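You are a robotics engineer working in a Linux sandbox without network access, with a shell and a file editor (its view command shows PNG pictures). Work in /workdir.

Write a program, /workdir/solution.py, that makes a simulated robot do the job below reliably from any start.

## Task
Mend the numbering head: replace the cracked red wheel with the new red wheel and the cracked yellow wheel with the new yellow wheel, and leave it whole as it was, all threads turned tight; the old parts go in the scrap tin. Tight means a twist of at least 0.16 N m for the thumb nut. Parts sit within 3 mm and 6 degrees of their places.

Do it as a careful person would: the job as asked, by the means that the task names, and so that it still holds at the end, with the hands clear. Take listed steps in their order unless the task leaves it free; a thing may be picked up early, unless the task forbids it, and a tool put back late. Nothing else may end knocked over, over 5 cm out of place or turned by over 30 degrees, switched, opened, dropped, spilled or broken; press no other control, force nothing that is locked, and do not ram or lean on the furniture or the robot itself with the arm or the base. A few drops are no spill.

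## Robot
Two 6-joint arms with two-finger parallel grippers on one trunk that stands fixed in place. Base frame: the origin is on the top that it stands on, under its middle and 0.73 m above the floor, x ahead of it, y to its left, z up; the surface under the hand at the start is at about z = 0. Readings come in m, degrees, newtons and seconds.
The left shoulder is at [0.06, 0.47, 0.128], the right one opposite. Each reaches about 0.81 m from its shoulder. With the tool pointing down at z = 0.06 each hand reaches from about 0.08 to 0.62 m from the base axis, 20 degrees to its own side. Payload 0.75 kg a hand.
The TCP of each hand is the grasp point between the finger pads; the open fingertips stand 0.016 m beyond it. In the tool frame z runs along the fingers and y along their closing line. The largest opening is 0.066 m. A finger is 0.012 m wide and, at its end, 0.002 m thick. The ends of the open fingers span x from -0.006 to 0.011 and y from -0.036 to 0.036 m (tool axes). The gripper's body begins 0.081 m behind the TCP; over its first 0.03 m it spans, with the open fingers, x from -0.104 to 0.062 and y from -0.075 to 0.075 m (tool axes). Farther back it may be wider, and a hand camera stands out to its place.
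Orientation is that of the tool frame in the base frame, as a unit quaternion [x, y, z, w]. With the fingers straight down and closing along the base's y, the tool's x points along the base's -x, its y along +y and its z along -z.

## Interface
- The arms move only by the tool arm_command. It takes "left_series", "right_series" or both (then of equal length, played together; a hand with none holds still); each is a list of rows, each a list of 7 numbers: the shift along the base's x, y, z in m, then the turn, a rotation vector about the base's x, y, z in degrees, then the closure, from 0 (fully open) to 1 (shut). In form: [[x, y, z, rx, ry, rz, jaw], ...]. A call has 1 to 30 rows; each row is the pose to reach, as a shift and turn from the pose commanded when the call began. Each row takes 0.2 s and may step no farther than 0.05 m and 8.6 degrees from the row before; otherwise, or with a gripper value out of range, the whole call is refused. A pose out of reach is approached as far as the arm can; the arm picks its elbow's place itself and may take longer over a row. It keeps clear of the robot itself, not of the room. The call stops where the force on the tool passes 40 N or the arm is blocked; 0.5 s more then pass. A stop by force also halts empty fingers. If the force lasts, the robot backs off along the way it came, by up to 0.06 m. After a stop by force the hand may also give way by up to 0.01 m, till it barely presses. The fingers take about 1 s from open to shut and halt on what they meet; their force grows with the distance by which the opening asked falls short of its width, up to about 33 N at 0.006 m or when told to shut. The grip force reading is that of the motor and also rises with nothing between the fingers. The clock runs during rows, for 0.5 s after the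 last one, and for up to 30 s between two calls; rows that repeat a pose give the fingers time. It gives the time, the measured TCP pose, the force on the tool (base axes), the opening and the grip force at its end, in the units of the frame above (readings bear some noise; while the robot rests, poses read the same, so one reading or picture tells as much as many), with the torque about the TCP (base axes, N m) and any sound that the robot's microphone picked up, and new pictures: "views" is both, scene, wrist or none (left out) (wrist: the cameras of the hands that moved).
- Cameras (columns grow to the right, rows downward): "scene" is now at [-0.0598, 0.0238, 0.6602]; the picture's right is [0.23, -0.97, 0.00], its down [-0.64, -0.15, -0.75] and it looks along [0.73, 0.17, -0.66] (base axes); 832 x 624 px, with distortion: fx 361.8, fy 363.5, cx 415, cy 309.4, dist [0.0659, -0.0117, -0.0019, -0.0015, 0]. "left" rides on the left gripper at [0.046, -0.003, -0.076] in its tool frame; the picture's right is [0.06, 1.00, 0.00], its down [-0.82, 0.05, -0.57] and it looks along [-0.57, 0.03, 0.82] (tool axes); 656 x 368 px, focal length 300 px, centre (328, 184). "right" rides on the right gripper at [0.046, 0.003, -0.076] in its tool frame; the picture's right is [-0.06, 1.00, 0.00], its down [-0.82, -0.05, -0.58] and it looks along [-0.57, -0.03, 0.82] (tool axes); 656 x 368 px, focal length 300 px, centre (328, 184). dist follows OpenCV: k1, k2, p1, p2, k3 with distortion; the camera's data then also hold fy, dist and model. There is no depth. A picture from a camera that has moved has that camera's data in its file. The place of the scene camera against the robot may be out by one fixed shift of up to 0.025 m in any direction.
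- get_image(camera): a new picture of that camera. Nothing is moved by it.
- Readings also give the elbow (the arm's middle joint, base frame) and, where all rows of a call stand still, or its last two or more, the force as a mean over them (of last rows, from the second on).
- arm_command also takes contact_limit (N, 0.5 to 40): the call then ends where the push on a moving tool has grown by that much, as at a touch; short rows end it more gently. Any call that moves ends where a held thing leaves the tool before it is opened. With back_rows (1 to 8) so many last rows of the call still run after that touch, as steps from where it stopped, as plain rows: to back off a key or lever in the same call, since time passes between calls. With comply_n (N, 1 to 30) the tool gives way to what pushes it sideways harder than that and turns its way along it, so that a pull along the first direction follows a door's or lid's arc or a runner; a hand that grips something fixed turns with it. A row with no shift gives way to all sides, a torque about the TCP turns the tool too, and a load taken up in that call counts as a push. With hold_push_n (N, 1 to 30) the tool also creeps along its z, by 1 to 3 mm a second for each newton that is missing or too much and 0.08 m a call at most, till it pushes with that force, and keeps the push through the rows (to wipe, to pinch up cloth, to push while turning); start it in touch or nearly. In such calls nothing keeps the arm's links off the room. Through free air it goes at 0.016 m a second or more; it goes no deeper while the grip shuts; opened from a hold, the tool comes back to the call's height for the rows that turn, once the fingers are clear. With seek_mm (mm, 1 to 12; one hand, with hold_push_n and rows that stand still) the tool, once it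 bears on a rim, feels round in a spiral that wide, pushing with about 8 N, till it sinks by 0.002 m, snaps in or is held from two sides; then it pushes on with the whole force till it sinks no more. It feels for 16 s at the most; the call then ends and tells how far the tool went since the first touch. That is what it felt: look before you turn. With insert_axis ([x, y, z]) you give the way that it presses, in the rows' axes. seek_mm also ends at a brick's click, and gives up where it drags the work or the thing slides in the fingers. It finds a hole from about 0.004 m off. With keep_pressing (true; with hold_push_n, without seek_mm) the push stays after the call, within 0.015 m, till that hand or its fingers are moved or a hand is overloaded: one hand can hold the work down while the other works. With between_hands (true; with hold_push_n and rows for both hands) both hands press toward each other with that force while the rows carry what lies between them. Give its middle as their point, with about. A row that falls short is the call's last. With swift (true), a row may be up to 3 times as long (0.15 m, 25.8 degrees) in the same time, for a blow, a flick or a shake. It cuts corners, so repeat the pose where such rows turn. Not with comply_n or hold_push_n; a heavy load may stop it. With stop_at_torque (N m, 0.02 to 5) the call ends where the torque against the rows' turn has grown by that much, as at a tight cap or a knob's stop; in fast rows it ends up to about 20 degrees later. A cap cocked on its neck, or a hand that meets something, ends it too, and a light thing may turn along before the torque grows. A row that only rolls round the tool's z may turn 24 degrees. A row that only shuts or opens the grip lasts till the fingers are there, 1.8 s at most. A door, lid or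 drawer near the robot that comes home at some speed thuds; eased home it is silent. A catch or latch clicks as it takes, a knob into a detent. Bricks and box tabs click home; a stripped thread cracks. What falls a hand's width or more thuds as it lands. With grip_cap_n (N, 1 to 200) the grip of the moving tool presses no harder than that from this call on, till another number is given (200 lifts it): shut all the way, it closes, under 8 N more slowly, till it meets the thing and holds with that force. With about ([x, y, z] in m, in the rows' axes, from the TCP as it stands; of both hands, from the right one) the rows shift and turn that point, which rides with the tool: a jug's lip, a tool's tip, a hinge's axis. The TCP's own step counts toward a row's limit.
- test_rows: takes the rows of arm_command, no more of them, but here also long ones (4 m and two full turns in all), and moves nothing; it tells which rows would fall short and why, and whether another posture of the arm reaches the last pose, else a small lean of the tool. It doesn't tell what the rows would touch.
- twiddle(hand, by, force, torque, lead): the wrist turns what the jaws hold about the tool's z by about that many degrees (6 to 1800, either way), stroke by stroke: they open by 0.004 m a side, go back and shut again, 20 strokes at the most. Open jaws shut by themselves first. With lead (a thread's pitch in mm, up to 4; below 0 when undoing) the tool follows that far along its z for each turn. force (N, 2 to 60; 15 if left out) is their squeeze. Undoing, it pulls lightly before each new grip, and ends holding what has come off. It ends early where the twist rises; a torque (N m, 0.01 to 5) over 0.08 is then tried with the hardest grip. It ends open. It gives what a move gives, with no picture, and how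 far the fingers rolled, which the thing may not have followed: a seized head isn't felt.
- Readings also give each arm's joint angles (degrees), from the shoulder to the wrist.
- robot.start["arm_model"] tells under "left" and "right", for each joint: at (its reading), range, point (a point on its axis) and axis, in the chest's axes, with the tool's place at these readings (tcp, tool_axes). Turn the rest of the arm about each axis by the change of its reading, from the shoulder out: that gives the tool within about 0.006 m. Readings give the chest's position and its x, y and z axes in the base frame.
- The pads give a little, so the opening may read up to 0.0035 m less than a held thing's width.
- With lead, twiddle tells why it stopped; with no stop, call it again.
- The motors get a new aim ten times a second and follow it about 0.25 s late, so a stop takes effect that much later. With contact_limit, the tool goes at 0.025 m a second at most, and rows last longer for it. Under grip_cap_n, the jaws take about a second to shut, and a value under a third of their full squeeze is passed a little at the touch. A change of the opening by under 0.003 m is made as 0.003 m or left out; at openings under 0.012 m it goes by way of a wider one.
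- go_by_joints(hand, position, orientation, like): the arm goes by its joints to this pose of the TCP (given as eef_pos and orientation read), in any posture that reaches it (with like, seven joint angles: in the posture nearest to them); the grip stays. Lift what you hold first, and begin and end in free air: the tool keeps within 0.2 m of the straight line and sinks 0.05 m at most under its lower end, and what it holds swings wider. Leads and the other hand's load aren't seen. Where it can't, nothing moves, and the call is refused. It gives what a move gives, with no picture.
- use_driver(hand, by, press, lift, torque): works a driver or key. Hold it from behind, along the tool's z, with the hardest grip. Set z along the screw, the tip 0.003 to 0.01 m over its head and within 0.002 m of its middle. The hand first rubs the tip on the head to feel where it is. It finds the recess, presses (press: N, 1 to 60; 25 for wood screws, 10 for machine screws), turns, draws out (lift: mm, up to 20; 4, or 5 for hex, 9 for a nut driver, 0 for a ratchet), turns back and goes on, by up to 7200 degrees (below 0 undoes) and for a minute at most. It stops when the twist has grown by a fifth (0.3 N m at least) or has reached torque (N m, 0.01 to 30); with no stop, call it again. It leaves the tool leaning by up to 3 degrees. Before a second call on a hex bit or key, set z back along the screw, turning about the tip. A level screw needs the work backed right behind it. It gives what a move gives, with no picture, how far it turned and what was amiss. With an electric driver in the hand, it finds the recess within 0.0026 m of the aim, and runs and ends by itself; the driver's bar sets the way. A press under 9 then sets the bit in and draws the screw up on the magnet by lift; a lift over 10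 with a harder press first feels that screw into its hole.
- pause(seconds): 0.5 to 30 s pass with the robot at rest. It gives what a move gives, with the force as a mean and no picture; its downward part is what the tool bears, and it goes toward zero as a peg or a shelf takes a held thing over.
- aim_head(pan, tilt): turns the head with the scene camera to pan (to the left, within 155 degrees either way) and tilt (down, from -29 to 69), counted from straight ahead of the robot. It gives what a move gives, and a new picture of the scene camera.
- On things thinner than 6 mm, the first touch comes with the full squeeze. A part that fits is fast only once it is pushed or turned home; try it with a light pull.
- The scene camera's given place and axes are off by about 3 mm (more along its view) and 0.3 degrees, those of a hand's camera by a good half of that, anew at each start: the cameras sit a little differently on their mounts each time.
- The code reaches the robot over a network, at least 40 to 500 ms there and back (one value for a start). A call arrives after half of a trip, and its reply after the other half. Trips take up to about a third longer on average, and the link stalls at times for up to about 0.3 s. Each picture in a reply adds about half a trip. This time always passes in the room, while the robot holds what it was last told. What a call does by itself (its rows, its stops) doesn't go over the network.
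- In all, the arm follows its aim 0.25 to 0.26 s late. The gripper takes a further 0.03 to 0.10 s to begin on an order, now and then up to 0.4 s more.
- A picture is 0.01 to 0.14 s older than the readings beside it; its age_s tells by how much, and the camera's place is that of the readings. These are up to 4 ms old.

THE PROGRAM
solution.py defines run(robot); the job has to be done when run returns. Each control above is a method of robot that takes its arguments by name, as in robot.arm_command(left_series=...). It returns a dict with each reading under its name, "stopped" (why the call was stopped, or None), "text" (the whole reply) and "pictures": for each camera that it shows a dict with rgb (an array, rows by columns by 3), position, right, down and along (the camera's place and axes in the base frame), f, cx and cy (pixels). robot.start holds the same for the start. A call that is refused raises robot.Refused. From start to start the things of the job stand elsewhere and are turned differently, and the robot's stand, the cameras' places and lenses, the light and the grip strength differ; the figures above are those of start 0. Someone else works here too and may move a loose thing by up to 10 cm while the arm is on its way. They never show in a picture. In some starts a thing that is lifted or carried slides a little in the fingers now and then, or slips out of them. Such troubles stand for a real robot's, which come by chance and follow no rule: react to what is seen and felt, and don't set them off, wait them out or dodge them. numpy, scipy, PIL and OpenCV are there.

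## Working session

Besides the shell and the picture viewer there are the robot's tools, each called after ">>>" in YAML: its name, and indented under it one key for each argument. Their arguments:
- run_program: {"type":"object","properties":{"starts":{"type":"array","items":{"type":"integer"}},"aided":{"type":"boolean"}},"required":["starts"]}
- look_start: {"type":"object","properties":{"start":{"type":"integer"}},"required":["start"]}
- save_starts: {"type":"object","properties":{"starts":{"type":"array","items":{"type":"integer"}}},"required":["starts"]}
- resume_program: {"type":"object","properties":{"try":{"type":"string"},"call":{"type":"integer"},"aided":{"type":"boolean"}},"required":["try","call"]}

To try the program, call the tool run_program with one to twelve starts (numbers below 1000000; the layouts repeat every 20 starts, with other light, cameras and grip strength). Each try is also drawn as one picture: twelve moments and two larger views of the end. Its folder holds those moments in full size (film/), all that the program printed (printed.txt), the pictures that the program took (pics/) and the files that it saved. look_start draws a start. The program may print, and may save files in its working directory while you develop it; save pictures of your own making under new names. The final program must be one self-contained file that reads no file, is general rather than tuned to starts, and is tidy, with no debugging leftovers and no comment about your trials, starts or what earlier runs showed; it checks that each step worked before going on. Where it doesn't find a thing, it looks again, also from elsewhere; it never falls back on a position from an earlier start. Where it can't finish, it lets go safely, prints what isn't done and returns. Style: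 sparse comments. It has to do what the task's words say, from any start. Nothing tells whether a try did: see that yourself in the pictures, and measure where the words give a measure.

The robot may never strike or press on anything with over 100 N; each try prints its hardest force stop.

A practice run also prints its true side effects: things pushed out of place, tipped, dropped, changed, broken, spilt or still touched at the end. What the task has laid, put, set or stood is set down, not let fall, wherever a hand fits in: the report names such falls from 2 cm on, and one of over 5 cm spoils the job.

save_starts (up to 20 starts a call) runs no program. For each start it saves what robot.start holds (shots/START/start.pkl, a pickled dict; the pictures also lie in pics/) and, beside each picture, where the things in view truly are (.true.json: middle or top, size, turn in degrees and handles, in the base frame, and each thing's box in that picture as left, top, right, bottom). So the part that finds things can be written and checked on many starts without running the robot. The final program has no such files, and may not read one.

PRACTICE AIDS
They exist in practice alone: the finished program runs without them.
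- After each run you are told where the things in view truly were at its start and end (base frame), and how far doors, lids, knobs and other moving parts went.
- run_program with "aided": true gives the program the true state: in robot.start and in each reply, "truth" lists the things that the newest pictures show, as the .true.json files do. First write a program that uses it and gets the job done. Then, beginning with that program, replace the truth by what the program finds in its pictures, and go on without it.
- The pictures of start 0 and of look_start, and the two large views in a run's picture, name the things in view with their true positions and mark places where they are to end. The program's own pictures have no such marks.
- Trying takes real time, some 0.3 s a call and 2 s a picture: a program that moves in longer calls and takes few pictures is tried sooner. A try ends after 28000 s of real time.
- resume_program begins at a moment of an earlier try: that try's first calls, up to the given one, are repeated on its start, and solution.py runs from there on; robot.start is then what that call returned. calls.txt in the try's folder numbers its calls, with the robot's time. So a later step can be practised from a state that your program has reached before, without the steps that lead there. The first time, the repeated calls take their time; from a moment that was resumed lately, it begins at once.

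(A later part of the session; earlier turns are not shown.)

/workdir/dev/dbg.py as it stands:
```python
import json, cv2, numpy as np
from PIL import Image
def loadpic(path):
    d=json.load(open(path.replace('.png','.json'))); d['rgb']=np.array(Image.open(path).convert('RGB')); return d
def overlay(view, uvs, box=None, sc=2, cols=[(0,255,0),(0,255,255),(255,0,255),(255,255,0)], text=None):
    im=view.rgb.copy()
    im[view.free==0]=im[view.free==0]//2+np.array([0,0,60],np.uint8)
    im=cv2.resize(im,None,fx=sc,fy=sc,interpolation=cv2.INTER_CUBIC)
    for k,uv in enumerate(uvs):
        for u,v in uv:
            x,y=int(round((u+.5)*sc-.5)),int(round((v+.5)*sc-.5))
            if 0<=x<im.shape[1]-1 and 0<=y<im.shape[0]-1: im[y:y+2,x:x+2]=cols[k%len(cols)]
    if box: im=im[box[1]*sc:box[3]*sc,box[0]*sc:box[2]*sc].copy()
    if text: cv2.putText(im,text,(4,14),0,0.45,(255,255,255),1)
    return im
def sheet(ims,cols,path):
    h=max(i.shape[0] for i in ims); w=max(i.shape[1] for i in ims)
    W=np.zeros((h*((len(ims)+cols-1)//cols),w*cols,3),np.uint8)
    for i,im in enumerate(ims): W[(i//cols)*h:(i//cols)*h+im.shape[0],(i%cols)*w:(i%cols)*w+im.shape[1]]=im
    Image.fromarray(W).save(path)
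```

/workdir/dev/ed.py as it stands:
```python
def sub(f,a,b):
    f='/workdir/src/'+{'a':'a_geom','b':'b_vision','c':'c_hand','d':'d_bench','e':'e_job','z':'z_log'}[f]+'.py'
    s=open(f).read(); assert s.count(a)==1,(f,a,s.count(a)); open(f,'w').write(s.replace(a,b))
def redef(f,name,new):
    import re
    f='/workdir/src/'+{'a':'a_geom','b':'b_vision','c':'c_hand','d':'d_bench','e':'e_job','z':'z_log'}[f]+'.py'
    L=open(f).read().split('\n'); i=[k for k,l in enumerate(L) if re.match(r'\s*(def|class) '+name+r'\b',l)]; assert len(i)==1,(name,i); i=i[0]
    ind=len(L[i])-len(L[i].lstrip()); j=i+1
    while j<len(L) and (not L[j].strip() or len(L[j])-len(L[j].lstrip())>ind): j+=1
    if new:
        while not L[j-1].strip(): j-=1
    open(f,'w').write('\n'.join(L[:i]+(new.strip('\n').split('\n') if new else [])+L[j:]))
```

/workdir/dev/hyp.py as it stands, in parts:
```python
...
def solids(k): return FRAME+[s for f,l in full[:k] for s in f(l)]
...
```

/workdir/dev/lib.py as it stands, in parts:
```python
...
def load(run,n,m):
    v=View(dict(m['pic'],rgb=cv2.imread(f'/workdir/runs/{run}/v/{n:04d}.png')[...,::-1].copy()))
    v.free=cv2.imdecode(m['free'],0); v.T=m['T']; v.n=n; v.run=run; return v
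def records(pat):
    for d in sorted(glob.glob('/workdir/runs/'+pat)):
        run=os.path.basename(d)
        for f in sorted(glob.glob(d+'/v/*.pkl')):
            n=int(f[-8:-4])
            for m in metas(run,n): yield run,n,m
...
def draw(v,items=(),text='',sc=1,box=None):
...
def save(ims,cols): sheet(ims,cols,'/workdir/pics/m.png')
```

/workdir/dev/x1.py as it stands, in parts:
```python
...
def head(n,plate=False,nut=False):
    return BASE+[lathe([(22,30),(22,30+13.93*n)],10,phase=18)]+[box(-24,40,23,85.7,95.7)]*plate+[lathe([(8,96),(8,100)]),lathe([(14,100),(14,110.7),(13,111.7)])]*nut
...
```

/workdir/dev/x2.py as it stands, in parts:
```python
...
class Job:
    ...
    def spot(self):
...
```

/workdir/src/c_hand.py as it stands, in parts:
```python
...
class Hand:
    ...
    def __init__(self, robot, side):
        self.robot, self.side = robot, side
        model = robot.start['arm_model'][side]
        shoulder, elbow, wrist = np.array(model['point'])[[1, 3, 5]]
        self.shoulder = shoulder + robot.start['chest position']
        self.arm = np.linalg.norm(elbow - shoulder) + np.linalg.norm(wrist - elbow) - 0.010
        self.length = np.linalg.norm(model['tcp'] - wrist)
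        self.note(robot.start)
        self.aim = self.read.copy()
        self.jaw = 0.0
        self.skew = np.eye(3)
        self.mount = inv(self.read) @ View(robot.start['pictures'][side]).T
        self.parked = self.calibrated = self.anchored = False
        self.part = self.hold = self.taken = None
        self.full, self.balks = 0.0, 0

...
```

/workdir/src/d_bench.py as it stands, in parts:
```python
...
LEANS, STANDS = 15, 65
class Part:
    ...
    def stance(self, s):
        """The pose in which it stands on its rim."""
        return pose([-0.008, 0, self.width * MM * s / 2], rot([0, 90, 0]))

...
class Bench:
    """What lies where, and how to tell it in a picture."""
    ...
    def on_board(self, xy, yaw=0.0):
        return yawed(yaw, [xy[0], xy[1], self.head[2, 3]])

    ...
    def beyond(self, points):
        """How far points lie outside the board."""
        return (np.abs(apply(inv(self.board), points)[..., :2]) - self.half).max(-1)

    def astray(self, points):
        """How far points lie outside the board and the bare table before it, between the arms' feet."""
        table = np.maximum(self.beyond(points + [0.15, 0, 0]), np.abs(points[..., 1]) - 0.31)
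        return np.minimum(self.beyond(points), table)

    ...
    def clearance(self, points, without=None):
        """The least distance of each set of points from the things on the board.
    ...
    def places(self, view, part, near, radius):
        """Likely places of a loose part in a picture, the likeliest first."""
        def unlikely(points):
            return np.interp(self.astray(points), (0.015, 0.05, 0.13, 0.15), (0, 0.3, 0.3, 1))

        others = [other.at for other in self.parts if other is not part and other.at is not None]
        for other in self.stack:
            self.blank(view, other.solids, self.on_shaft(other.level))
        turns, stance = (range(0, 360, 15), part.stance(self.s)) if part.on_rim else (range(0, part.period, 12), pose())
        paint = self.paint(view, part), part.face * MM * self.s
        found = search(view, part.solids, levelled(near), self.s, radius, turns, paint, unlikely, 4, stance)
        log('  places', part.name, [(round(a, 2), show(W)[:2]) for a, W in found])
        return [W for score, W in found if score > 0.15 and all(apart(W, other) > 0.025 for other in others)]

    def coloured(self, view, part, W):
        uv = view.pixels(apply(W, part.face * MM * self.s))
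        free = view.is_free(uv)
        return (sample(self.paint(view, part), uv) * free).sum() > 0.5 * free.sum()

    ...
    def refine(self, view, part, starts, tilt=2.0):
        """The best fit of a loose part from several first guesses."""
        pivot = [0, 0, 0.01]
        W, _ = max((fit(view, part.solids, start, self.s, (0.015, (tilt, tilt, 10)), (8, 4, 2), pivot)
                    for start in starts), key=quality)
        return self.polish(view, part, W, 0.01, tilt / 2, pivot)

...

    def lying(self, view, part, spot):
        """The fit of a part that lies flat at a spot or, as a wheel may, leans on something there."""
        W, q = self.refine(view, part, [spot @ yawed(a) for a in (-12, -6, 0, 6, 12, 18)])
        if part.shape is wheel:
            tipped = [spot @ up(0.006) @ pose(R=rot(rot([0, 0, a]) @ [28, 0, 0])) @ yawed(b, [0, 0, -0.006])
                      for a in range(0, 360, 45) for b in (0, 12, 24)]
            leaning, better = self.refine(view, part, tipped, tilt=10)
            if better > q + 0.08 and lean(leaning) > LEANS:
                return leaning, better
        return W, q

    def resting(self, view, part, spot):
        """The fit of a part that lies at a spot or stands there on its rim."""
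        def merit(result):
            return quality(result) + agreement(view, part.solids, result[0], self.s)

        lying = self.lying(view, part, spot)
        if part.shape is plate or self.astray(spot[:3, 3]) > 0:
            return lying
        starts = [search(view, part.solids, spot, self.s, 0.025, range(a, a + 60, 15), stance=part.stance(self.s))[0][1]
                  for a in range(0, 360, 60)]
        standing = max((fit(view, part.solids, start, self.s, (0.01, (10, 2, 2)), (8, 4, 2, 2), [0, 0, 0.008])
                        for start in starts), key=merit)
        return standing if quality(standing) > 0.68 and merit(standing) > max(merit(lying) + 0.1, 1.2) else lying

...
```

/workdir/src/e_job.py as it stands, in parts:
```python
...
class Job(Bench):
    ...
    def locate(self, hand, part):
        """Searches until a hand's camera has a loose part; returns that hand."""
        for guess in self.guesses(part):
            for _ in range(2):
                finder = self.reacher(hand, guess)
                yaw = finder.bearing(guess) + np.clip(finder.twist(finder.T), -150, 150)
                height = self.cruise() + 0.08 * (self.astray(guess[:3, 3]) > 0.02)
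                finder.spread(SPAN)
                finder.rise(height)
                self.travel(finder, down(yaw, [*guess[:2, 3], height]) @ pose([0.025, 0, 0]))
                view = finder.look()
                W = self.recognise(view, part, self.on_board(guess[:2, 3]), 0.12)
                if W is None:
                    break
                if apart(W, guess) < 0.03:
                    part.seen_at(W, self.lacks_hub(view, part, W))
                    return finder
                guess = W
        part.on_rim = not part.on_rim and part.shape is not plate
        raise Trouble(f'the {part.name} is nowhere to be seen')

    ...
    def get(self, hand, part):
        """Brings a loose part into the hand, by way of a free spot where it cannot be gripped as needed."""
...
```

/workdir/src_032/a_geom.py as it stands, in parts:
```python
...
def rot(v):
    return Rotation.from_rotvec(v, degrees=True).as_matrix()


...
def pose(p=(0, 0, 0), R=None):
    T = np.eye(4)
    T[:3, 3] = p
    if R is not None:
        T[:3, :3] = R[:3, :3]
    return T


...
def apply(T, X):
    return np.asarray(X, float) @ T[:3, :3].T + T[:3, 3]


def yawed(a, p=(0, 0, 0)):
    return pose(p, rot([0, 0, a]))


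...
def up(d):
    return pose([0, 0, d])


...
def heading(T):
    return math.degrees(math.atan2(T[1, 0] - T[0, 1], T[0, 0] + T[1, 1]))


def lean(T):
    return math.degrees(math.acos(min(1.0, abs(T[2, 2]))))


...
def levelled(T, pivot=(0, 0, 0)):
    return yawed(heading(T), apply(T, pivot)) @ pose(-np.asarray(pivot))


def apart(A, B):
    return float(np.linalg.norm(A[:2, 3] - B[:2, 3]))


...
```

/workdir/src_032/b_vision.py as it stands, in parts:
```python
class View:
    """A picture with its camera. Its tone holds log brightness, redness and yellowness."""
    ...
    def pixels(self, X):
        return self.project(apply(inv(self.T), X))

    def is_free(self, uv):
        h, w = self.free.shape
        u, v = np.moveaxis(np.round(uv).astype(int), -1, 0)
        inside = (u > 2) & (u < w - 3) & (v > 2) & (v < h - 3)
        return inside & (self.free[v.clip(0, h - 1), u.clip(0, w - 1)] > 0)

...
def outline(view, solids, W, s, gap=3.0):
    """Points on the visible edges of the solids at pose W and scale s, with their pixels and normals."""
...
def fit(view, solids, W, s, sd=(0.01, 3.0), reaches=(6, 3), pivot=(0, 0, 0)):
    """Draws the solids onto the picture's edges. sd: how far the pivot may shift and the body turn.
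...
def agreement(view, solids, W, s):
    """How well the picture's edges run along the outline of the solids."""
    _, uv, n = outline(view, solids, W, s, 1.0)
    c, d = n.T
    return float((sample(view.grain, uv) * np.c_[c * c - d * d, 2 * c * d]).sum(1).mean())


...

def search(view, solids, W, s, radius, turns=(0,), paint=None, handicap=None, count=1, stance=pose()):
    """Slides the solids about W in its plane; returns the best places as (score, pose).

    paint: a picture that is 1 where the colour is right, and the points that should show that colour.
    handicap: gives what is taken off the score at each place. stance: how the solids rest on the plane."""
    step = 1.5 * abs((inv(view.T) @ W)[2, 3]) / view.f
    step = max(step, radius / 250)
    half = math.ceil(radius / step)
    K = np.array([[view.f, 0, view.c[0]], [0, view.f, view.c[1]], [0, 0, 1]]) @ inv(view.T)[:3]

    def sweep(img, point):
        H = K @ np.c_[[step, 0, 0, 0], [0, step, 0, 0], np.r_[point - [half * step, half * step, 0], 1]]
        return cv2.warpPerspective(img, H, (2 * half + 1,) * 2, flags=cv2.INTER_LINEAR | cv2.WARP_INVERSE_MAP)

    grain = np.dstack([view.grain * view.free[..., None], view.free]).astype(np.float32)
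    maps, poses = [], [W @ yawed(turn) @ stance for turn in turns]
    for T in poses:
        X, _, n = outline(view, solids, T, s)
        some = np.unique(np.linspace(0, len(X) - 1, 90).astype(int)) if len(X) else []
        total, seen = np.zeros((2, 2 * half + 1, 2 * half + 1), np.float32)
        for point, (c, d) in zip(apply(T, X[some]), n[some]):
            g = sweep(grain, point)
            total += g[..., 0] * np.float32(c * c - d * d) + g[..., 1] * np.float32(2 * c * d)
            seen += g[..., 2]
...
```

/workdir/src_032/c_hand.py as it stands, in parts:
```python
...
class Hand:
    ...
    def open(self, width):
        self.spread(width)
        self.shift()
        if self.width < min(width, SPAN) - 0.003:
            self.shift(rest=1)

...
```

View /workdir/pics/m.png

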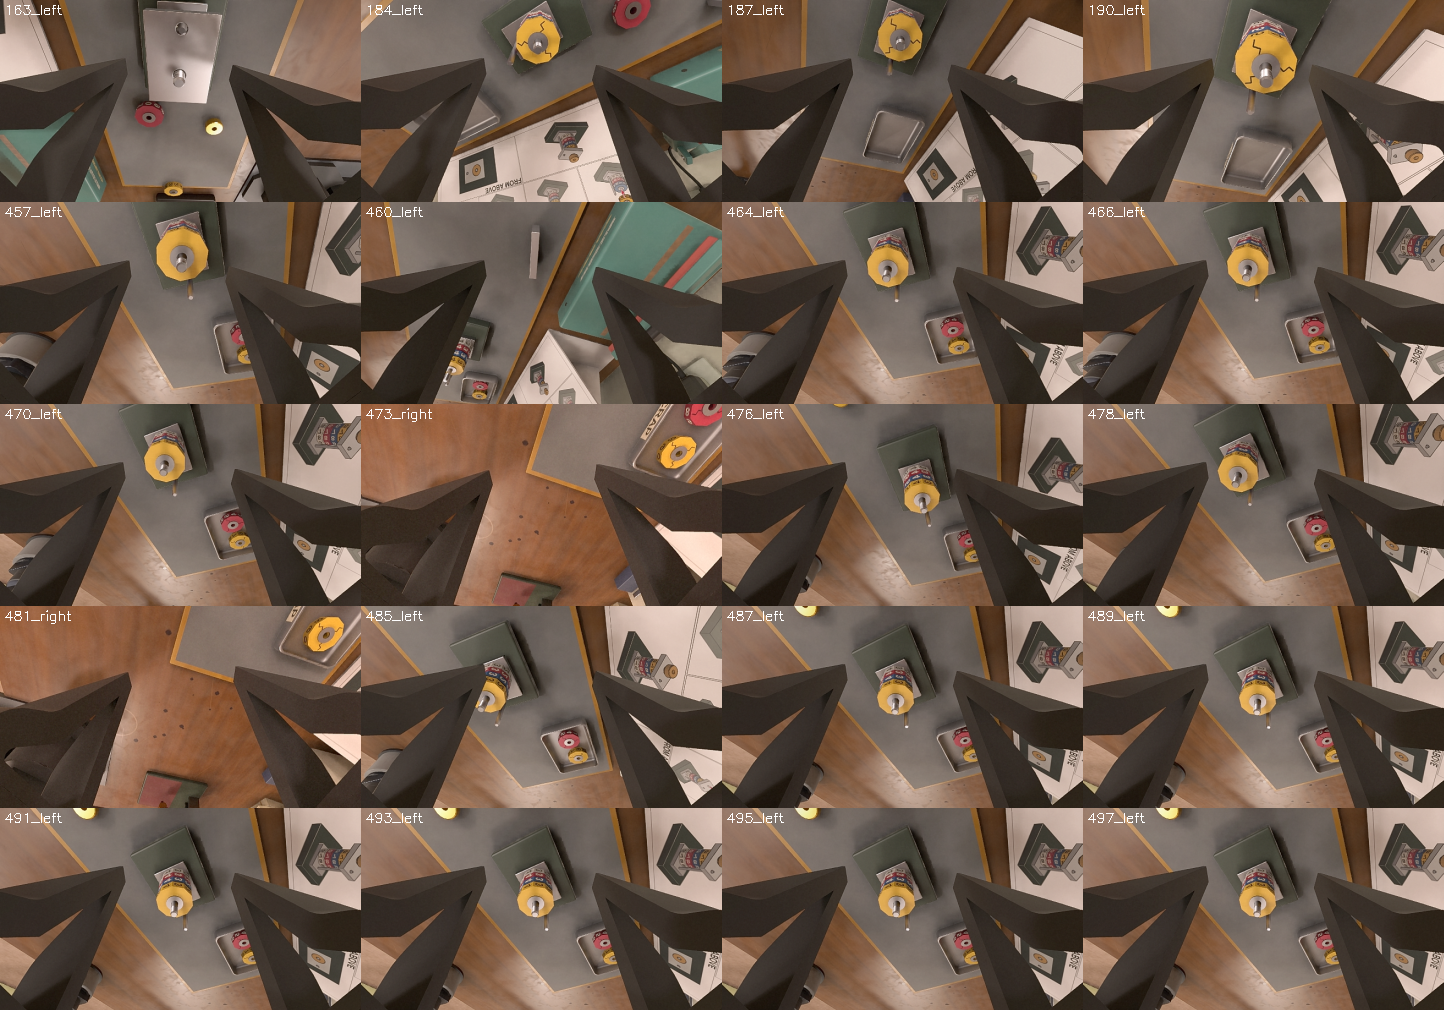

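```bash
cd /workdir; python - <<'E'
import sys,glob,json,cv2,numpy as np
sys.path.insert(0,'dev')
from dbg import sheet
ims=[]
def crop(f,X,r,sc):
    j=json.load(open(f[:-4]+'.json')); 
    j=j.get('camera',j) if isinstance(j.get('camera'),dict) else j
    R=np.c_[j['right'],j['down'],j['along']]; c=(np.array(X)-j['position'])@R
    if c[2]<0.03: return
    u=(j['f']*c[:2]/c[2]+[j['cx'],j['cy']]).astype(int); im=cv2.imread(f)[...,::-1]
    r=int(r*j['f']/c[2])
    if u.min()<r//2 or u[0]>im.shape[1]-r//2 or u[1]>im.shape[0]-r//2: return
    im=cv2.resize(cv2.getRectSubPix(np.ascontiguousarray(im),(2*r,2*r),(float(u[0]),float(u[1]))),(260,260),interpolation=cv2.INTER_CUBIC)
    im=(255*(im/255)**0.7).astype(np.uint8); cv2.putText(im,f.split('/')[-1],(4,14),0,0.45,(255,255,255),1); ims.append(im)
for f in sorted(glob.glob('runs/033_start101/pics/*.png')):
    n=int(f.split('/')[-1].split('_')[0])
    if n in (158,159,160,161,163): crop(f,[0.342,0.142,0.099],0.042,1)
    if 183<n<461: crop(f,[0.409,0.38,0.029],0.05,1)
print(len(ims)); sheet(ims[:18],6,'pics/m.png')
E
```

```text
20
```

View /workdir/pics/m.png

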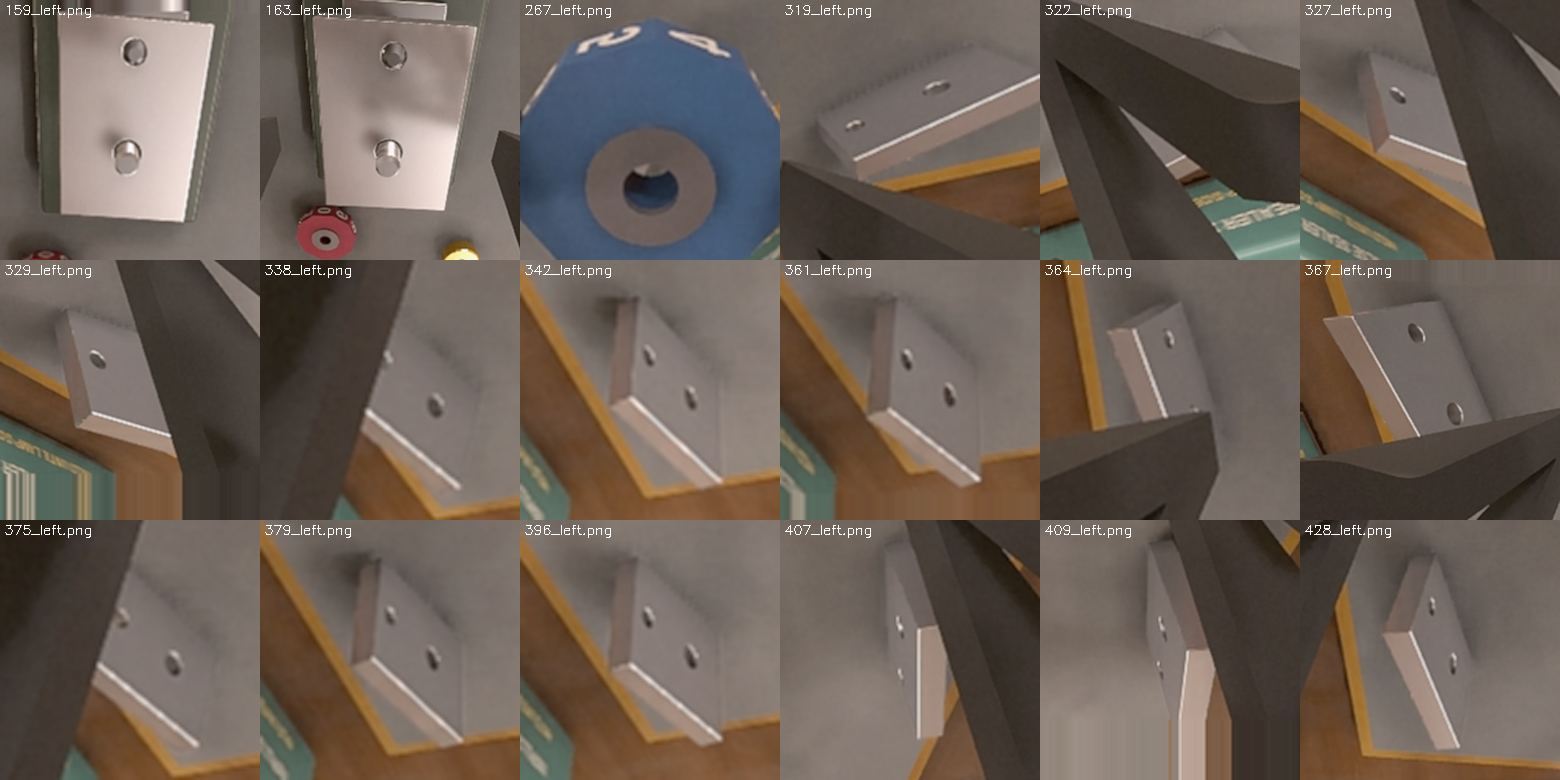

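```bash
cd /workdir; cat > dev/sl.py <<'E'
import re,glob,sys,math
for f in sorted(sum((glob.glob(f'/workdir/runs/{p}*/log.txt') for p in sys.argv[1:]),[])):
    L=open(f).read().split('\n'); head=None; last=prev=None
    for i,l in enumerate(L):
        m=re.match(r'\s+head \[([-\d.]+), ([-\d.]+), ([-\d.]+)',l)
        if m: head=list(map(float,m.groups()))
        m=re.match(r'\s+#(\d+).*> p \[([-\d.]+), ([-\d.]+), ([-\d.]+)',l)
        if m: prev,last=last,list(map(float,m.groups()))
        m=re.match(r'TROUBLE the (.*) slipped',l)
        if m and head:
            name=m.group(1); seen=None
            for k in L[i:]:
                q=re.match(r'\s+see \d+ '+name+r' q[\d.]+ \[(.*)\]',k)
                if q: seen=list(map(float,q.group(1).split(',')))
                if k.startswith('== grasp '+name): break
            d=lambda a,b: round(math.hypot(a[0]-b[0],a[1]-b[1]))
            print(f.split('/')[-2],int(last[0]),name[-9:],'z',round(last[3]),'fromhead',d(last,head),'|',seen and ('went',d(seen,last),'head',d(seen,head),'z',round(seen[2]-head[2]),'lean',round(math.hypot(*seen[3:5]))))
E
python dev/sl.py 01 02 03 | tr -d "(),'"
```

```text
014_start0 152 lue wheel z 84 fromhead 385 | went 382 head 4 z 45 lean 0
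014_start0 253 low wheel z 181 fromhead 339 | None
014_start2 30 thumb nut z 125 fromhead 393 | went 394 head 1 z 86 lean 0
015_start5 184 lue wheel z 119 fromhead 268 | went 269 head 1 z 59 lean 0
015_start5 352 low wheel z 180 fromhead 144 | went 168 head 280 z 1 lean 1
015_start6 418 thumb nut z 180 fromhead 93 | went 171 head 153 z -6 lean 1
016_start11 190 low wheel z 44 fromhead 216 | went 282 head 142 z -1 lean 1
016_start11 329 red wheel z 126 fromhead 366 | went 306 head 138 z 2 lean 1
016_start13 145 end plate z 120 fromhead 236 | went 237 head 1 z 81 lean 0
016_start15 149 end plate z 154 fromhead 243 | went 236 head 11 z 71 lean 0
016_start17 542 thumb nut z 153 fromhead 325 | went 252 head 125 z 13 lean 0
020_start0 145 low wheel z 178 fromhead 248 | went 256 head 218 z -11 lean 1
020_start13 152 end plate z 40 fromhead 224 | went 170 head 222 z 2 lean 3
020_start15 304 lue wheel z 171 fromhead 63 | went 109 head 95 z -1 lean 0
020_start15 452 thumb nut z 121 fromhead 171 | went 172 head 139 z -5 lean 0
020_start17 762 thumb nut z 160 fromhead 503 | went 461 head 137 z -2 lean 1
021_start43 461 thumb nut z 121 fromhead 301 | went 228 head 181 z 1 lean 0
021_start48 128 thumb nut z 189 fromhead 217 | went 338 head 159 z -12 lean 1
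021_start49 227 low wheel z 150 fromhead 158 | went 261 head 148 z -2 lean 2
021_start49 476 end plate z 177 fromhead 214 | went 190 head 111 z -2 lean 3
029_start35 193 end plate z 172 fromhead 268 | went 267 head 2 z 77 lean 0
029_start35 445 low wheel z 166 fromhead 292 | went 21 head 271 z 2 lean 1
029_start39 56 red wheel z 74 fromhead 329 | went 293 head 200 z -6 lean 1
029_start39 319 lue wheel z 173 fromhead 330 | went 196 head 168 z -1 lean 0
030_start42 165 end plate z 175 fromhead 337 | went 213 head 222 z 1 lean 3
030_start42 472 end plate z 180 fromhead 245 | went 195 head 107 z -2 lean 3
030_start47 466 thumb nut z 177 fromhead 148 | went 250 head 221 z 5 lean 0
030_start50 475 end plate z 176 fromhead 223 | went 299 head 91 z -2 lean 3
030_start50 497 end plate z 84 fromhead 313 | went 208 head 134 z -4 lean 1
030_start50 541 thumb nut z 170 fromhead 275 | went 344 head 87 z -4 lean 1
030_start53 354 low wheel z 142 fromhead 197 | went 153 head 343 z -1 lean 1
030_start60 373 low wheel z 81 fromhead 417 | went 316 head 142 z 3 lean 1
030_start78 488 end plate z 127 fromhead 274 | went 280 head 186 z -2 lean 2
031_start4 293 thumb nut z 289 fromhead 123 | went 278 head 294 z 5 lean 0
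032_start16 32 low wheel z 177 fromhead 361 | went 334 head 206 z -7 lean 1
032_start2 223 thumb nut z 123 fromhead 287 | went 286 head 1 z 90 lean 0
```

```bash
cd /workdir; sed -i 's/d(last,head)/d(last[1:],head)/; s/d(seen,last)/d(seen,last[1:])/' dev/sl.py; python dev/sl.py 01 02 03 | tr -d "(),'" | cut -d' ' -f1,3- | sed 's/_start/:/; s/ lean.*//'
```

```text
014:0 lue wheel z 84 fromhead 250 | went 249 head 4 z 45
014:0 low wheel z 181 fromhead 197 | None
014:2 thumb nut z 125 fromhead 14 | went 14 head 1 z 86
015:5 lue wheel z 119 fromhead 2 | went 3 head 1 z 59
015:5 low wheel z 180 fromhead 280 | went 3 head 280 z 1
015:6 thumb nut z 180 fromhead 149 | went 4 head 153 z -6
016:11 low wheel z 44 fromhead 140 | went 8 head 142 z -1
016:11 red wheel z 126 fromhead 139 | went 4 head 138 z 2
016:13 end plate z 120 fromhead 5 | went 3 head 1 z 81
016:15 end plate z 154 fromhead 197 | went 200 head 11 z 71
016:17 thumb nut z 153 fromhead 130 | went 8 head 125 z 13
020:0 low wheel z 178 fromhead 199 | went 41 head 218 z -11
020:13 end plate z 40 fromhead 217 | went 6 head 222 z 2
020:15 lue wheel z 171 fromhead 87 | went 11 head 95 z -1
020:15 thumb nut z 121 fromhead 141 | went 3 head 139 z -5
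020:17 thumb nut z 160 fromhead 135 | went 2 head 137 z -2
021:43 thumb nut z 121 fromhead 181 | went 0 head 181 z 1
021:48 thumb nut z 189 fromhead 13 | went 148 head 159 z -12
021:49 low wheel z 150 fromhead 139 | went 9 head 148 z -2
021:49 end plate z 177 fromhead 76 | went 57 head 111 z -2
029:35 end plate z 172 fromhead 173 | went 175 head 2 z 77
029:35 low wheel z 166 fromhead 277 | went 7 head 271 z 2
029:39 red wheel z 74 fromhead 140 | went 73 head 200 z -6
029:39 lue wheel z 173 fromhead 173 | went 29 head 168 z -1
030:42 end plate z 175 fromhead 220 | went 5 head 222 z 1
030:42 end plate z 180 fromhead 72 | went 71 head 107 z -2
030:47 thumb nut z 177 fromhead 139 | went 357 head 221 z 5
030:50 end plate z 176 fromhead 87 | went 4 head 91 z -2
030:50 end plate z 84 fromhead 134 | went 2 head 134 z -4
030:50 thumb nut z 170 fromhead 88 | went 3 head 87 z -4
030:53 low wheel z 142 fromhead 335 | went 30 head 343 z -1
030:60 low wheel z 81 fromhead 139 | went 4 head 142 z 3
030:78 end plate z 127 fromhead 178 | went 8 head 186 z -2
031:4 thumb nut z 289 fromhead 177 | went 463 head 294 z 5
032:16 low wheel z 177 fromhead 147 | went 70 head 206 z -7
032:2 thumb nut z 123 fromhead 15 | went 16 head 1 z 90
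```

```bash
cd /workdir; cp -r src src_033; python - <<'E'
exec(open('dev/ed.py').read())
sub('b','count=1, stance=pose()):','count=1, stances=(pose(),)):')
sub('b','stance: how the solids rest on the plane.','stances: how the solids may rest on the plane.')
sub('b','[W @ yawed(turn) @ stance for turn in turns]','[W @ yawed(turn) @ stance for turn in turns for stance in stances]')
redef('d','stance','''
    def stances(self, s):
        """The poses in which it can stand on edge."""
        turns = [rot(v) for v in ((0, 90, 0), (0, -90, 0), (90, 0, 0))][:3 if self.shape is plate else 1]
        corners = self.solids[0].points * s
        return [pose([*-R[:2] @ corners.mean(0), -(corners @ R[2]).min()], R) for R in turns]
''')
sub('d','''        turns, stance = (range(0, 360, 15), part.stance(self.s)) if part.on_rim else (range(0, part.period, 12), pose())
''','''        turns = range(0, 360, 15) if part.on_rim else range(0, part.period, 12)
        stances = part.stances(self.s) if part.on_rim else [pose()]
''')
sub('d','unlikely, 4, stance)','unlikely, 4, stances)')
sub('d','if part.shape is plate or self.astray(spot[:3, 3]) > 0:','if self.astray(spot[:3, 3]) > 0:')
sub('d','''        starts = [search(view, part.solids, spot, self.s, 0.025, range(a, a + 60, 15), stance=part.stance(self.s))[0][1]
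''','''        stances = part.stances(self.s)
        starts = [search(view, part.solids, spot, self.s, 0.025, range(a, a + 60, 15), stances=stances)[0][1]
''')
sub('e',"part.on_rim = not part.on_rim and part.shape is not plate","part.on_rim = not part.on_rim")
E
sed -i 's/on_rim/on_edge/g' src/*.py
cat > dev/edge.py <<'E'
exec(open('dev/lib.py').read())
B=Bench(); B.s=0.96; part=B.plate
B.head=yawed(-87,[.341,.149,.007]); B.board=yawed(-87,[.341,.149,.007]); B.half=np.array([.335,.13]); B.stack=B.stack[:4]; B.tin=yawed(-87,[.401,-.05,.007])
ims=[]
for n in (338,342,361,364,375,379,396,407,409,428,460,462,468):
    f=glob.glob(f'runs/033_start101/pics/{n}_*.png')[0]; j=json.load(open(f[:-4]+'.json'))
    v=View(dict(j,rgb=cv2.imread(f)[...,::-1].copy()))
    sc='scene' in f
    near=B.on_board([.409,.38]); out=[]
    for part.on_edge in (False,True):
        def log(*a): out.append([(s,round(np.hypot(p[0]-409,p[1]-380))) for s,p in a[2]])
        t=time.time(); B.places(v,part,B.on_board(B.board[:2,3]) if sc else near,0.5 if sc else 0.12)
    st=part.stances(B.s)
    starts=[search(v,part.solids,near,B.s,0.025,range(a,a+60,15),stances=st)[0][1] for a in range(0,360,60)]
    fits=[fit(v,part.solids,s,B.s,(0.01,5),(8,4,2,2),[0,0,0.008]) for s in starts]
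    W,q,g=max([(W,q,agreement(v,part.solids,W,B.s)) for W,q in fits],key=lambda f:f[1]+f[2])
    print(n,out,'q %.2f g %.2f'%(q,g),apply(W,[.008,0,.005])*1000,W[2,:3],B.coloured(v,part,W),'%.1fs'%(time.time()-t))
    c=v.pixels(np.array([.409,.38,.029])).clip(70,[586,298] if not sc else 900); ims.append(draw(v,[(part.solids,W,B.s)],f'{n} {q:.2f}',1.7,[int(c[0])-70,int(c[1])-70,int(c[0])+70,int(c[1])+70]))
save(ims,7)
E
python dev/edge.py
```

```text
338 [[(0.24, 116), (0.23, 68), (0.23, 104), (0.21, 95)], [(0.53, 117), (0.49, 94), (0.45, 67), (0.45, 72)]] q 0.62 g 0.49 [414.32 367.66  28.95] [-0.01  1.   -0.03] True 1.4s
342 [[(0.36, 98), (0.34, 118), (0.29, 106), (0.28, 132)], [(0.47, 12), (0.4, 93), (0.38, 95), (0.35, 86)]] q 0.80 g 0.55 [402.42 381.74  29.14] [0.02 1.   0.01] True 1.5s
361 [[(0.29, 132), (0.28, 171), (0.23, 123), (0.23, 110)], [(0.46, 10), (0.4, 114), (0.32, 124), (0.27, 106)]] q 0.78 g 0.54 [403.13 382.96  29.  ] [ 0.01  1.   -0.  ] True 1.9s
364 [[(0.24, 123), (0.24, 14), (0.23, 42), (0.23, 83)], [(0.34, 7), (0.32, 68), (0.32, 129), (0.31, 105)]] q 0.60 g 0.39 [407.59 383.68  27.3 ] [0.01 1.   0.01] True 2.7s
375 [[(0.24, 70), (0.2, 97), (0.2, 171), (0.19, 28)], [(0.5, 117), (0.47, 96), (0.43, 75), (0.41, 71)]] q 0.61 g 0.47 [431.72 387.15  38.22] [-1.    0.   -0.02] True 1.4s
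379 [[(0.29, 129), (0.29, 106), (0.27, 98), (0.25, 113)], [(0.45, 11), (0.4, 94), (0.36, 93), (0.36, 91)]] q 0.79 g 0.56 [403.09 385.47  26.77] [0.02 1.   0.  ] True 1.5s
396 [[(0.21, 169), (0.19, 133), (0.18, 150), (0.18, 128)], [(0.44, 10), (0.34, 113), (0.32, 122), (0.28, 129)]] q 0.77 g 0.51 [402.92 382.98  28.63] [0.02 1.   0.01] True 1.6s
407 [[(0.3, 94), (0.28, 98), (0.27, 146), (0.26, 79)], [(0.36, 17), (0.34, 24), (0.34, 62), (0.33, 54)]] q 0.73 g 0.52 [414.82 400.41  44.5 ] [ 1.    0.04 -0.08] True 3.2s
409 [[(0.25, 96), (0.24, 78), (0.23, 93), (0.22, 136)], [(0.4, 10), (0.38, 29), (0.38, 35), (0.35, 33)]] q 0.72 g 0.49 [410.71 382.17  25.66] [0.   1.   0.02] True 5.2s
428 [[(0.34, 101), (0.25, 19), (0.23, 162), (0.23, 62)], [(0.42, 11), (0.37, 106), (0.33, 92), (0.33, 99)]] q 0.79 g 0.63 [407.27 381.88  27.08] [ 0.01  1.   -0.  ] True 3.4s
460 [[(0.29, 51), (0.28, 124), (0.27, 14), (0.27, 124)], [(0.53, 2), (0.42, 71), (0.39, 22), (0.38, 14)]] q 0.85 g 0.78 [405.42 381.18  29.34] [0.   1.   0.02] True 2.7s
462 [[(0.47, 212), (0.42, 256), (0.41, 564), (0.36, 263)], [(0.58, 561), (0.57, 567), (0.57, 565), (0.55, 561)]] q 0.73 g 0.48 [424.91 373.97  28.38] [0.05 1.   0.01] True 3.8s
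468 [[(0.48, 227), (0.47, 207), (0.41, 256), (0.4, 564)], [(0.56, 565), (0.56, 561), (0.55, 578), (0.54, 568)]] q 0.71 g 0.45 [425.03 373.81  28.74] [0.05 1.   0.03] True 3.6s
```

View /workdir/pics/m.png

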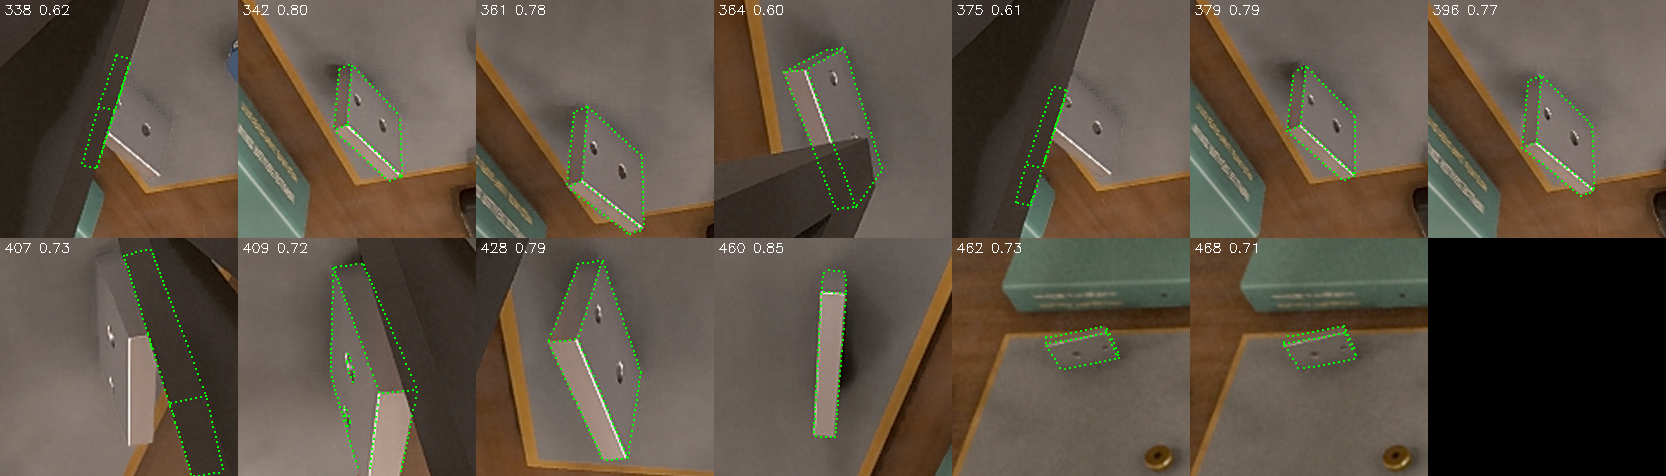

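```bash
cd /workdir; python - <<'E'
exec(open('dev/ed.py').read())
redef('d','lying','''
    def lying(self, view, part, spot):
        """The fit of a part that lies flat at a spot or leans on something there."""
        W, q = self.refine(view, part, [spot @ yawed(a) for a in (-12, -6, 0, 6, 12, 18)])
        tipped = [spot @ up(0.006) @ pose(R=rot(rot([0, 0, a]) @ [28, 0, 0])) @ yawed(b, [0, 0, -0.006])
                  for a in range(0, 360, 45) for b in (-12, 0, 12)]
        leaning, better = self.refine(view, part, tipped, tilt=10)
        return (leaning, better) if better > q + 0.08 and lean(leaning) > LEANS else (W, q)
''')
sub('d','(0.01, (10, 2, 2)), (8, 4, 2, 2)','(0.01, 5), (8, 4, 2, 2)')
E
cat > dev/fp.py <<'E'
exec(open('dev/lib.py').read())
import random
name,edge,pat,frac=sys.argv[1],int(sys.argv[2]),sys.argv[3],float(sys.argv[4])
random.seed(1); out=[]; cur=None
for run,n,m in records(pat):
    if run!=cur: cur=run; B=Bench(); B.stack=[]; k=0
    if m.get('name')=='head' and m['q']>0.55:
        B.head=levelled(m['W']); B.s=m['s']; k+=1
        if k<5: B.board=B.head.copy(); B.half=np.array([.343,.138])
    if m.get('name')=='tin': B.tin=levelled(m['W'])
    if 'near' in m and random.random()<frac:
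        v=load(run,n,m); part=getattr(B,name); part.on_edge=bool(edge); near=m['near']
        for guess in B.places(v,part,near,0.12):
            W,q=B.resting(v,part,yawed(heading(guess),[*guess[:2,3],near[2,3]]))
            if q>0.58 and B.coloured(v,part,W):
                uv=outline(v,part.solids,W,B.s)[1]; c=apply(W,part.solids[0].points.mean(0))
                out.append(dict(run=run,n=n,q=q,g=agreement(v,part.solids,W,B.s),lean=lean(W),seen=v.is_free(uv).mean(),clear=B.clearance(c[None]),beyond=B.beyond(c),off=apart(W,near),head=apart(W,B.head),W=W,s=B.s,true=m['name']==part.name))
                break
pickle.dump(out,open(f'/tmp/fp_{name}{edge}.pkl','wb'))
for o in out:
    if o['lean']>15 or o['q']+o['g']<1.3: print(o['run'],o['n'],*['%s %.2f'%(k,o[k]) for k in 'q g lean seen'.split()],*['%s %.0f'%(k,o[k]*1000) for k in 'clear beyond off head'.split()],o['true'])
print(len(out))
E
(timeout 560 python dev/fp.py plate 1 '030_*' 0.3 > /tmp/a.txt 2>&1 &  timeout 560 python dev/fp.py plate 0 '030_*' 0.5 > /tmp/b.txt 2>&1; wait); cat /tmp/a.txt; echo; cat /tmp/b.txt
```

```text
030_start42 241 q 0.76 g 0.70 lean 82.94 seen 0.83 clear 2 beyond -102 off 43 head 247 False
030_start47 288 q 0.79 g 0.66 lean 82.57 seen 0.82 clear 3 beyond -121 off 52 head 206 False
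030_start47 388 q 0.78 g 0.57 lean 86.59 seen 1.00 clear 4 beyond -104 off 126 head 38 False
030_start47 494 q 0.61 g 0.08 lean 30.57 seen 0.25 clear -3 beyond -121 off 61 head 24 False
030_start47 494 q 0.61 g 0.08 lean 30.57 seen 0.25 clear -3 beyond -121 off 61 head 24 False
030_start47 494 q 0.61 g 0.08 lean 30.57 seen 0.25 clear -3 beyond -121 off 61 head 24 False
030_start47 519 q 0.70 g 0.51 lean 86.46 seen 0.72 clear -0 beyond -43 off 39 head 262 False
030_start47 537 q 0.60 g 0.23 lean 25.39 seen 1.00 clear 1 beyond -42 off 70 head 236 False
030_start47 563 q 0.64 g 0.15 lean 22.79 seen 0.66 clear 3 beyond -51 off 74 head 234 False
030_start47 563 q 0.64 g 0.15 lean 22.79 seen 0.66 clear 3 beyond -51 off 74 head 234 False
030_start47 580 q 0.74 g 0.72 lean 87.71 seen 1.00 clear 38 beyond -13 off 101 head 222 False
030_start47 594 q 0.76 g 0.70 lean 87.52 seen 0.69 clear 5 beyond -46 off 63 head 221 False
030_start47 613 q 0.75 g 0.61 lean 85.25 seen 0.90 clear -1 beyond -44 off 39 head 241 False
030_start47 635 q 0.75 g 0.62 lean 88.78 seen 1.00 clear 3 beyond -121 off 85 head 212 False
030_start47 655 q 0.80 g 0.72 lean 86.67 seen 0.87 clear 40 beyond -15 off 61 head 221 False
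030_start50 358 q 0.75 g 0.64 lean 82.81 seen 0.73 clear 16 beyond -111 off 43 head 196 False
030_start50 431 q 0.83 g 0.51 lean 80.94 seen 0.51 clear 56 beyond -31 off 82 head 329 False
030_start50 482 q 0.75 g 0.66 lean 88.01 seen 0.90 clear 82 beyond -18 off 39 head 126 True
030_start52 296 q 0.75 g 0.74 lean 86.10 seen 0.66 clear 30 beyond -41 off 61 head 234 False
030_start53 270 q 0.79 g 0.61 lean 86.94 seen 0.63 clear 27 beyond -54 off 33 head 198 False
030_start53 406 q 0.80 g 0.54 lean 89.44 seen 0.72 clear 30 beyond -5 off 49 head 206 False
030_start55 178 q 0.79 g 0.63 lean 86.40 seen 0.70 clear 77 beyond -21 off 89 head 145 False
030_start55 200 q 0.79 g 0.74 lean 83.85 seen 0.79 clear 3 beyond -108 off 44 head 239 False
030_start55 260 q 0.73 g 0.19 lean 40.03 seen 0.70 clear 26 beyond -12 off 66 head 222 False
030_start59 256 q 0.73 g 0.50 lean 86.44 seen 0.75 clear 88 beyond -16 off 49 head 151 False
030_start64 301 q 0.80 g 0.61 lean 86.39 seen 0.85 clear 8 beyond -41 off 35 head 194 False
030_start68 200 q 0.68 g 0.65 lean 85.77 seen 1.00 clear 42 beyond -43 off 37 head 256 False
030_start68 294 q 0.63 g 0.17 lean 31.07 seen 0.40 clear -5 beyond -107 off 123 head 34 False
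030_start68 390 q 0.64 g 0.24 lean 29.76 seen 0.84 clear -7 beyond -110 off 112 head 32 False
030_start71 323 q 0.74 g 0.59 lean 87.22 seen 0.82 clear 25 beyond -53 off 31 head 202 False
030_start78 386 q 0.60 g 0.21 lean 28.52 seen 0.76 clear 16 beyond 9 off 121 head 356 False
030_start78 414 q 0.72 g 0.70 lean 89.07 seen 1.00 clear 21 beyond 4 off 82 head 272 False
32

030_start42 202 q 0.77 g 0.39 lean 1.31 seen 0.50 clear -6 beyond -128 off 144 head 13 False
030_start42 241 q 0.74 g 0.58 lean 89.47 seen 0.95 clear 2 beyond -44 off 52 head 237 False
030_start42 302 q 0.75 g 0.47 lean 86.85 seen 0.79 clear 1 beyond -101 off 116 head 34 False
030_start42 324 q 0.77 g 0.69 lean 88.97 seen 1.00 clear 7 beyond -97 off 137 head 61 False
030_start42 421 q 0.60 g 0.44 lean 4.20 seen 0.81 clear -9 beyond -129 off 92 head 32 False
030_start42 533 q 0.69 g 0.62 lean 86.93 seen 1.00 clear 15 beyond -91 off 95 head 54 False
030_start47 288 q 0.61 g 0.24 lean 1.00 seen 0.65 clear 3 beyond -130 off 139 head 43 False
030_start47 363 q 0.86 g 0.36 lean 26.02 seen 0.41 clear 131 beyond -106 off 109 head 205 False
030_start47 498 q 0.58 g 0.48 lean 0.60 seen 0.92 clear 20 beyond -94 off 43 head 166 False
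030_start47 519 q 0.74 g 0.62 lean 85.58 seen 1.00 clear -1 beyond -44 off 45 head 227 False
030_start47 528 q 0.70 g 0.21 lean 0.50 seen 0.41 clear -2 beyond -126 off 69 head 40 False
030_start47 528 q 0.70 g 0.21 lean 0.50 seen 0.41 clear -2 beyond -126 off 69 head 40 False
030_start47 534 q 0.73 g 0.54 lean 87.32 seen 0.83 clear 34 beyond -88 off 120 head 238 False
030_start47 537 q 0.68 g 0.53 lean 2.06 seen 0.92 clear 28 beyond -92 off 59 head 234 False
030_start47 559 q 0.71 g 0.20 lean 1.36 seen 0.45 clear -3 beyond -129 off 65 head 21 False
030_start47 563 q 0.76 g 0.28 lean 22.67 seen 0.59 clear -3 beyond -109 off 165 head 29 False
030_start47 563 q 0.76 g 0.28 lean 22.67 seen 0.59 clear -3 beyond -109 off 165 head 29 False
030_start47 563 q 0.76 g 0.28 lean 22.67 seen 0.59 clear -3 beyond -109 off 165 head 29 False
030_start47 568 q 0.81 g 0.51 lean 88.46 seen 0.59 clear 8 beyond -121 off 95 head 200 False
030_start47 580 q 0.75 g 0.74 lean 87.78 seen 1.00 clear 39 beyond -14 off 94 head 222 False
030_start47 594 q 0.68 g 0.28 lean 0.30 seen 0.66 clear -8 beyond -135 off 128 head 34 False
030_start47 613 q 0.73 g 0.60 lean 85.15 seen 0.82 clear -1 beyond -45 off 39 head 248 False
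030_start47 626 q 0.82 g 0.43 lean 1.56 seen 0.47 clear 3 beyond -117 off 98 head 18 False
030_start47 635 q 0.74 g 0.70 lean 89.04 seen 1.00 clear 3 beyond -121 off 94 head 200 False
030_start47 655 q 0.69 g 0.31 lean 0.58 seen 0.53 clear -9 beyond -121 off 149 head 36 False
030_start47 657 q 0.79 g 0.44 lean 1.44 seen 0.50 clear 3 beyond -116 off 99 head 18 False
030_start47 657 q 0.79 g 0.44 lean 1.44 seen 0.50 clear 3 beyond -116 off 99 head 18 False
030_start47 657 q 0.79 g 0.44 lean 1.44 seen 0.50 clear 3 beyond -116 off 99 head 18 False
030_start47 661 q 0.65 g 0.22 lean 0.65 seen 0.88 clear 8 beyond -131 off 145 head 16 False
030_start50 358 q 0.75 g 0.61 lean 88.60 seen 0.53 clear 10 beyond -33 off 52 head 218 False
030_start50 431 q 0.80 g 0.39 lean 0.56 seen 0.46 clear 125 beyond -100 off 137 head 221 False
030_start50 531 q 0.61 g 0.38 lean 3.48 seen 0.94 clear -5 beyond -122 off 95 head 43 False
030_start50 548 q 0.63 g 0.24 lean 0.79 seen 0.66 clear -2 beyond -133 off 74 head 30 False
030_start52 234 q 0.76 g 0.68 lean 88.10 seen 0.61 clear 1 beyond -50 off 33 head 218 False
030_start52 296 q 0.78 g 0.63 lean 89.01 seen 1.00 clear 7 beyond -92 off 125 head 57 False
030_start52 302 q 0.59 g 0.39 lean 0.54 seen 0.91 clear -8 beyond -127 off 89 head 42 False
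030_start52 461 q 0.69 g 0.39 lean 31.26 seen 0.80 clear 3 beyond -135 off 114 head 29 False
030_start53 180 q 0.66 g 0.29 lean 0.74 seen 0.81 clear -4 beyond -127 off 132 head 25 False
030_start53 207 q 0.79 g 0.66 lean 84.61 seen 1.00 clear 6 beyond -54 off 40 head 224 False
030_start53 270 q 0.63 g 0.31 lean 32.00 seen 0.59 clear 4 beyond 27 off 155 head 321 False
030_start53 345 q 0.73 g 0.44 lean 0.66 seen 0.54 clear 153 beyond -129 off 128 head 217 False
030_start53 406 q 0.75 g 0.52 lean 1.75 seen 0.76 clear 152 beyond -132 off 91 head 216 False
030_start55 178 q 0.59 g 0.31 lean 3.79 seen 1.00 clear 1 beyond -115 off 156 head 40 False
030_start55 200 q 0.69 g 0.64 lean 83.17 seen 1.00 clear 10 beyond -30 off 57 head 217 False
030_start55 260 q 0.69 g 0.53 lean 73.24 seen 0.79 clear 21 beyond -61 off 111 head 280 False
030_start55 306 q 0.76 g 0.50 lean 0.89 seen 0.82 clear 138 beyond -133 off 87 head 200 False
030_start55 429 q 0.59 g 0.47 lean 4.17 seen 0.93 clear -0 beyond -120 off 90 head 50 False
030_start59 256 q 0.60 g 0.24 lean 28.24 seen 0.50 clear 25 beyond -130 off 95 head 80 False
030_start60 245 q 0.60 g 0.23 lean 0.65 seen 0.57 clear 16 beyond -120 off 122 head 76 False
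030_start60 274 q 0.68 g 0.42 lean 3.50 seen 0.75 clear -4 beyond -123 off 104 head 31 False
030_start60 378 q 0.75 g 0.42 lean 0.82 seen 0.58 clear 131 beyond -106 off 147 head 206 False
030_start64 186 q 0.66 g 0.31 lean 2.19 seen 0.61 clear -7 beyond -123 off 106 head 37 False
030_start68 200 q 0.72 g 0.68 lean 89.36 seen 1.00 clear 24 beyond -80 off 25 head 256 False
030_start68 294 q 0.74 g 0.26 lean 0.71 seen 0.48 clear 141 beyond -116 off 136 head 223 False
030_start68 331 q 0.80 g 0.27 lean 0.44 seen 0.40 clear 19 beyond -94 off 167 head 238 False
030_start68 390 q 0.74 g 0.26 lean 0.76 seen 0.45 clear 142 beyond -117 off 145 head 234 False
030_start71 299 q 0.69 g 0.25 lean 3.40 seen 0.52 clear -8 beyond -112 off 101 head 41 False
030_start71 323 q 0.76 g 0.72 lean 82.77 seen 1.00 clear 10 beyond -122 off 40 head 192 False
030_start71 329 q 0.64 g 0.25 lean 2.45 seen 0.47 clear 86 beyond -61 off 87 head 187 False
030_start71 405 q 0.66 g 0.47 lean 4.39 seen 0.69 clear -8 beyond -130 off 80 head 43 False
030_start78 271 q 0.74 g 0.37 lean 1.71 seen 0.53 clear -4 beyond -123 off 122 head 12 False
030_start78 386 q 0.59 g 0.13 lean 23.45 seen 0.50 clear 30 beyond -5 off 123 head 338 False
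030_start78 414 q 0.70 g 0.68 lean 89.63 seen 1.00 clear 22 beyond 3 off 71 head 261 False
76
```

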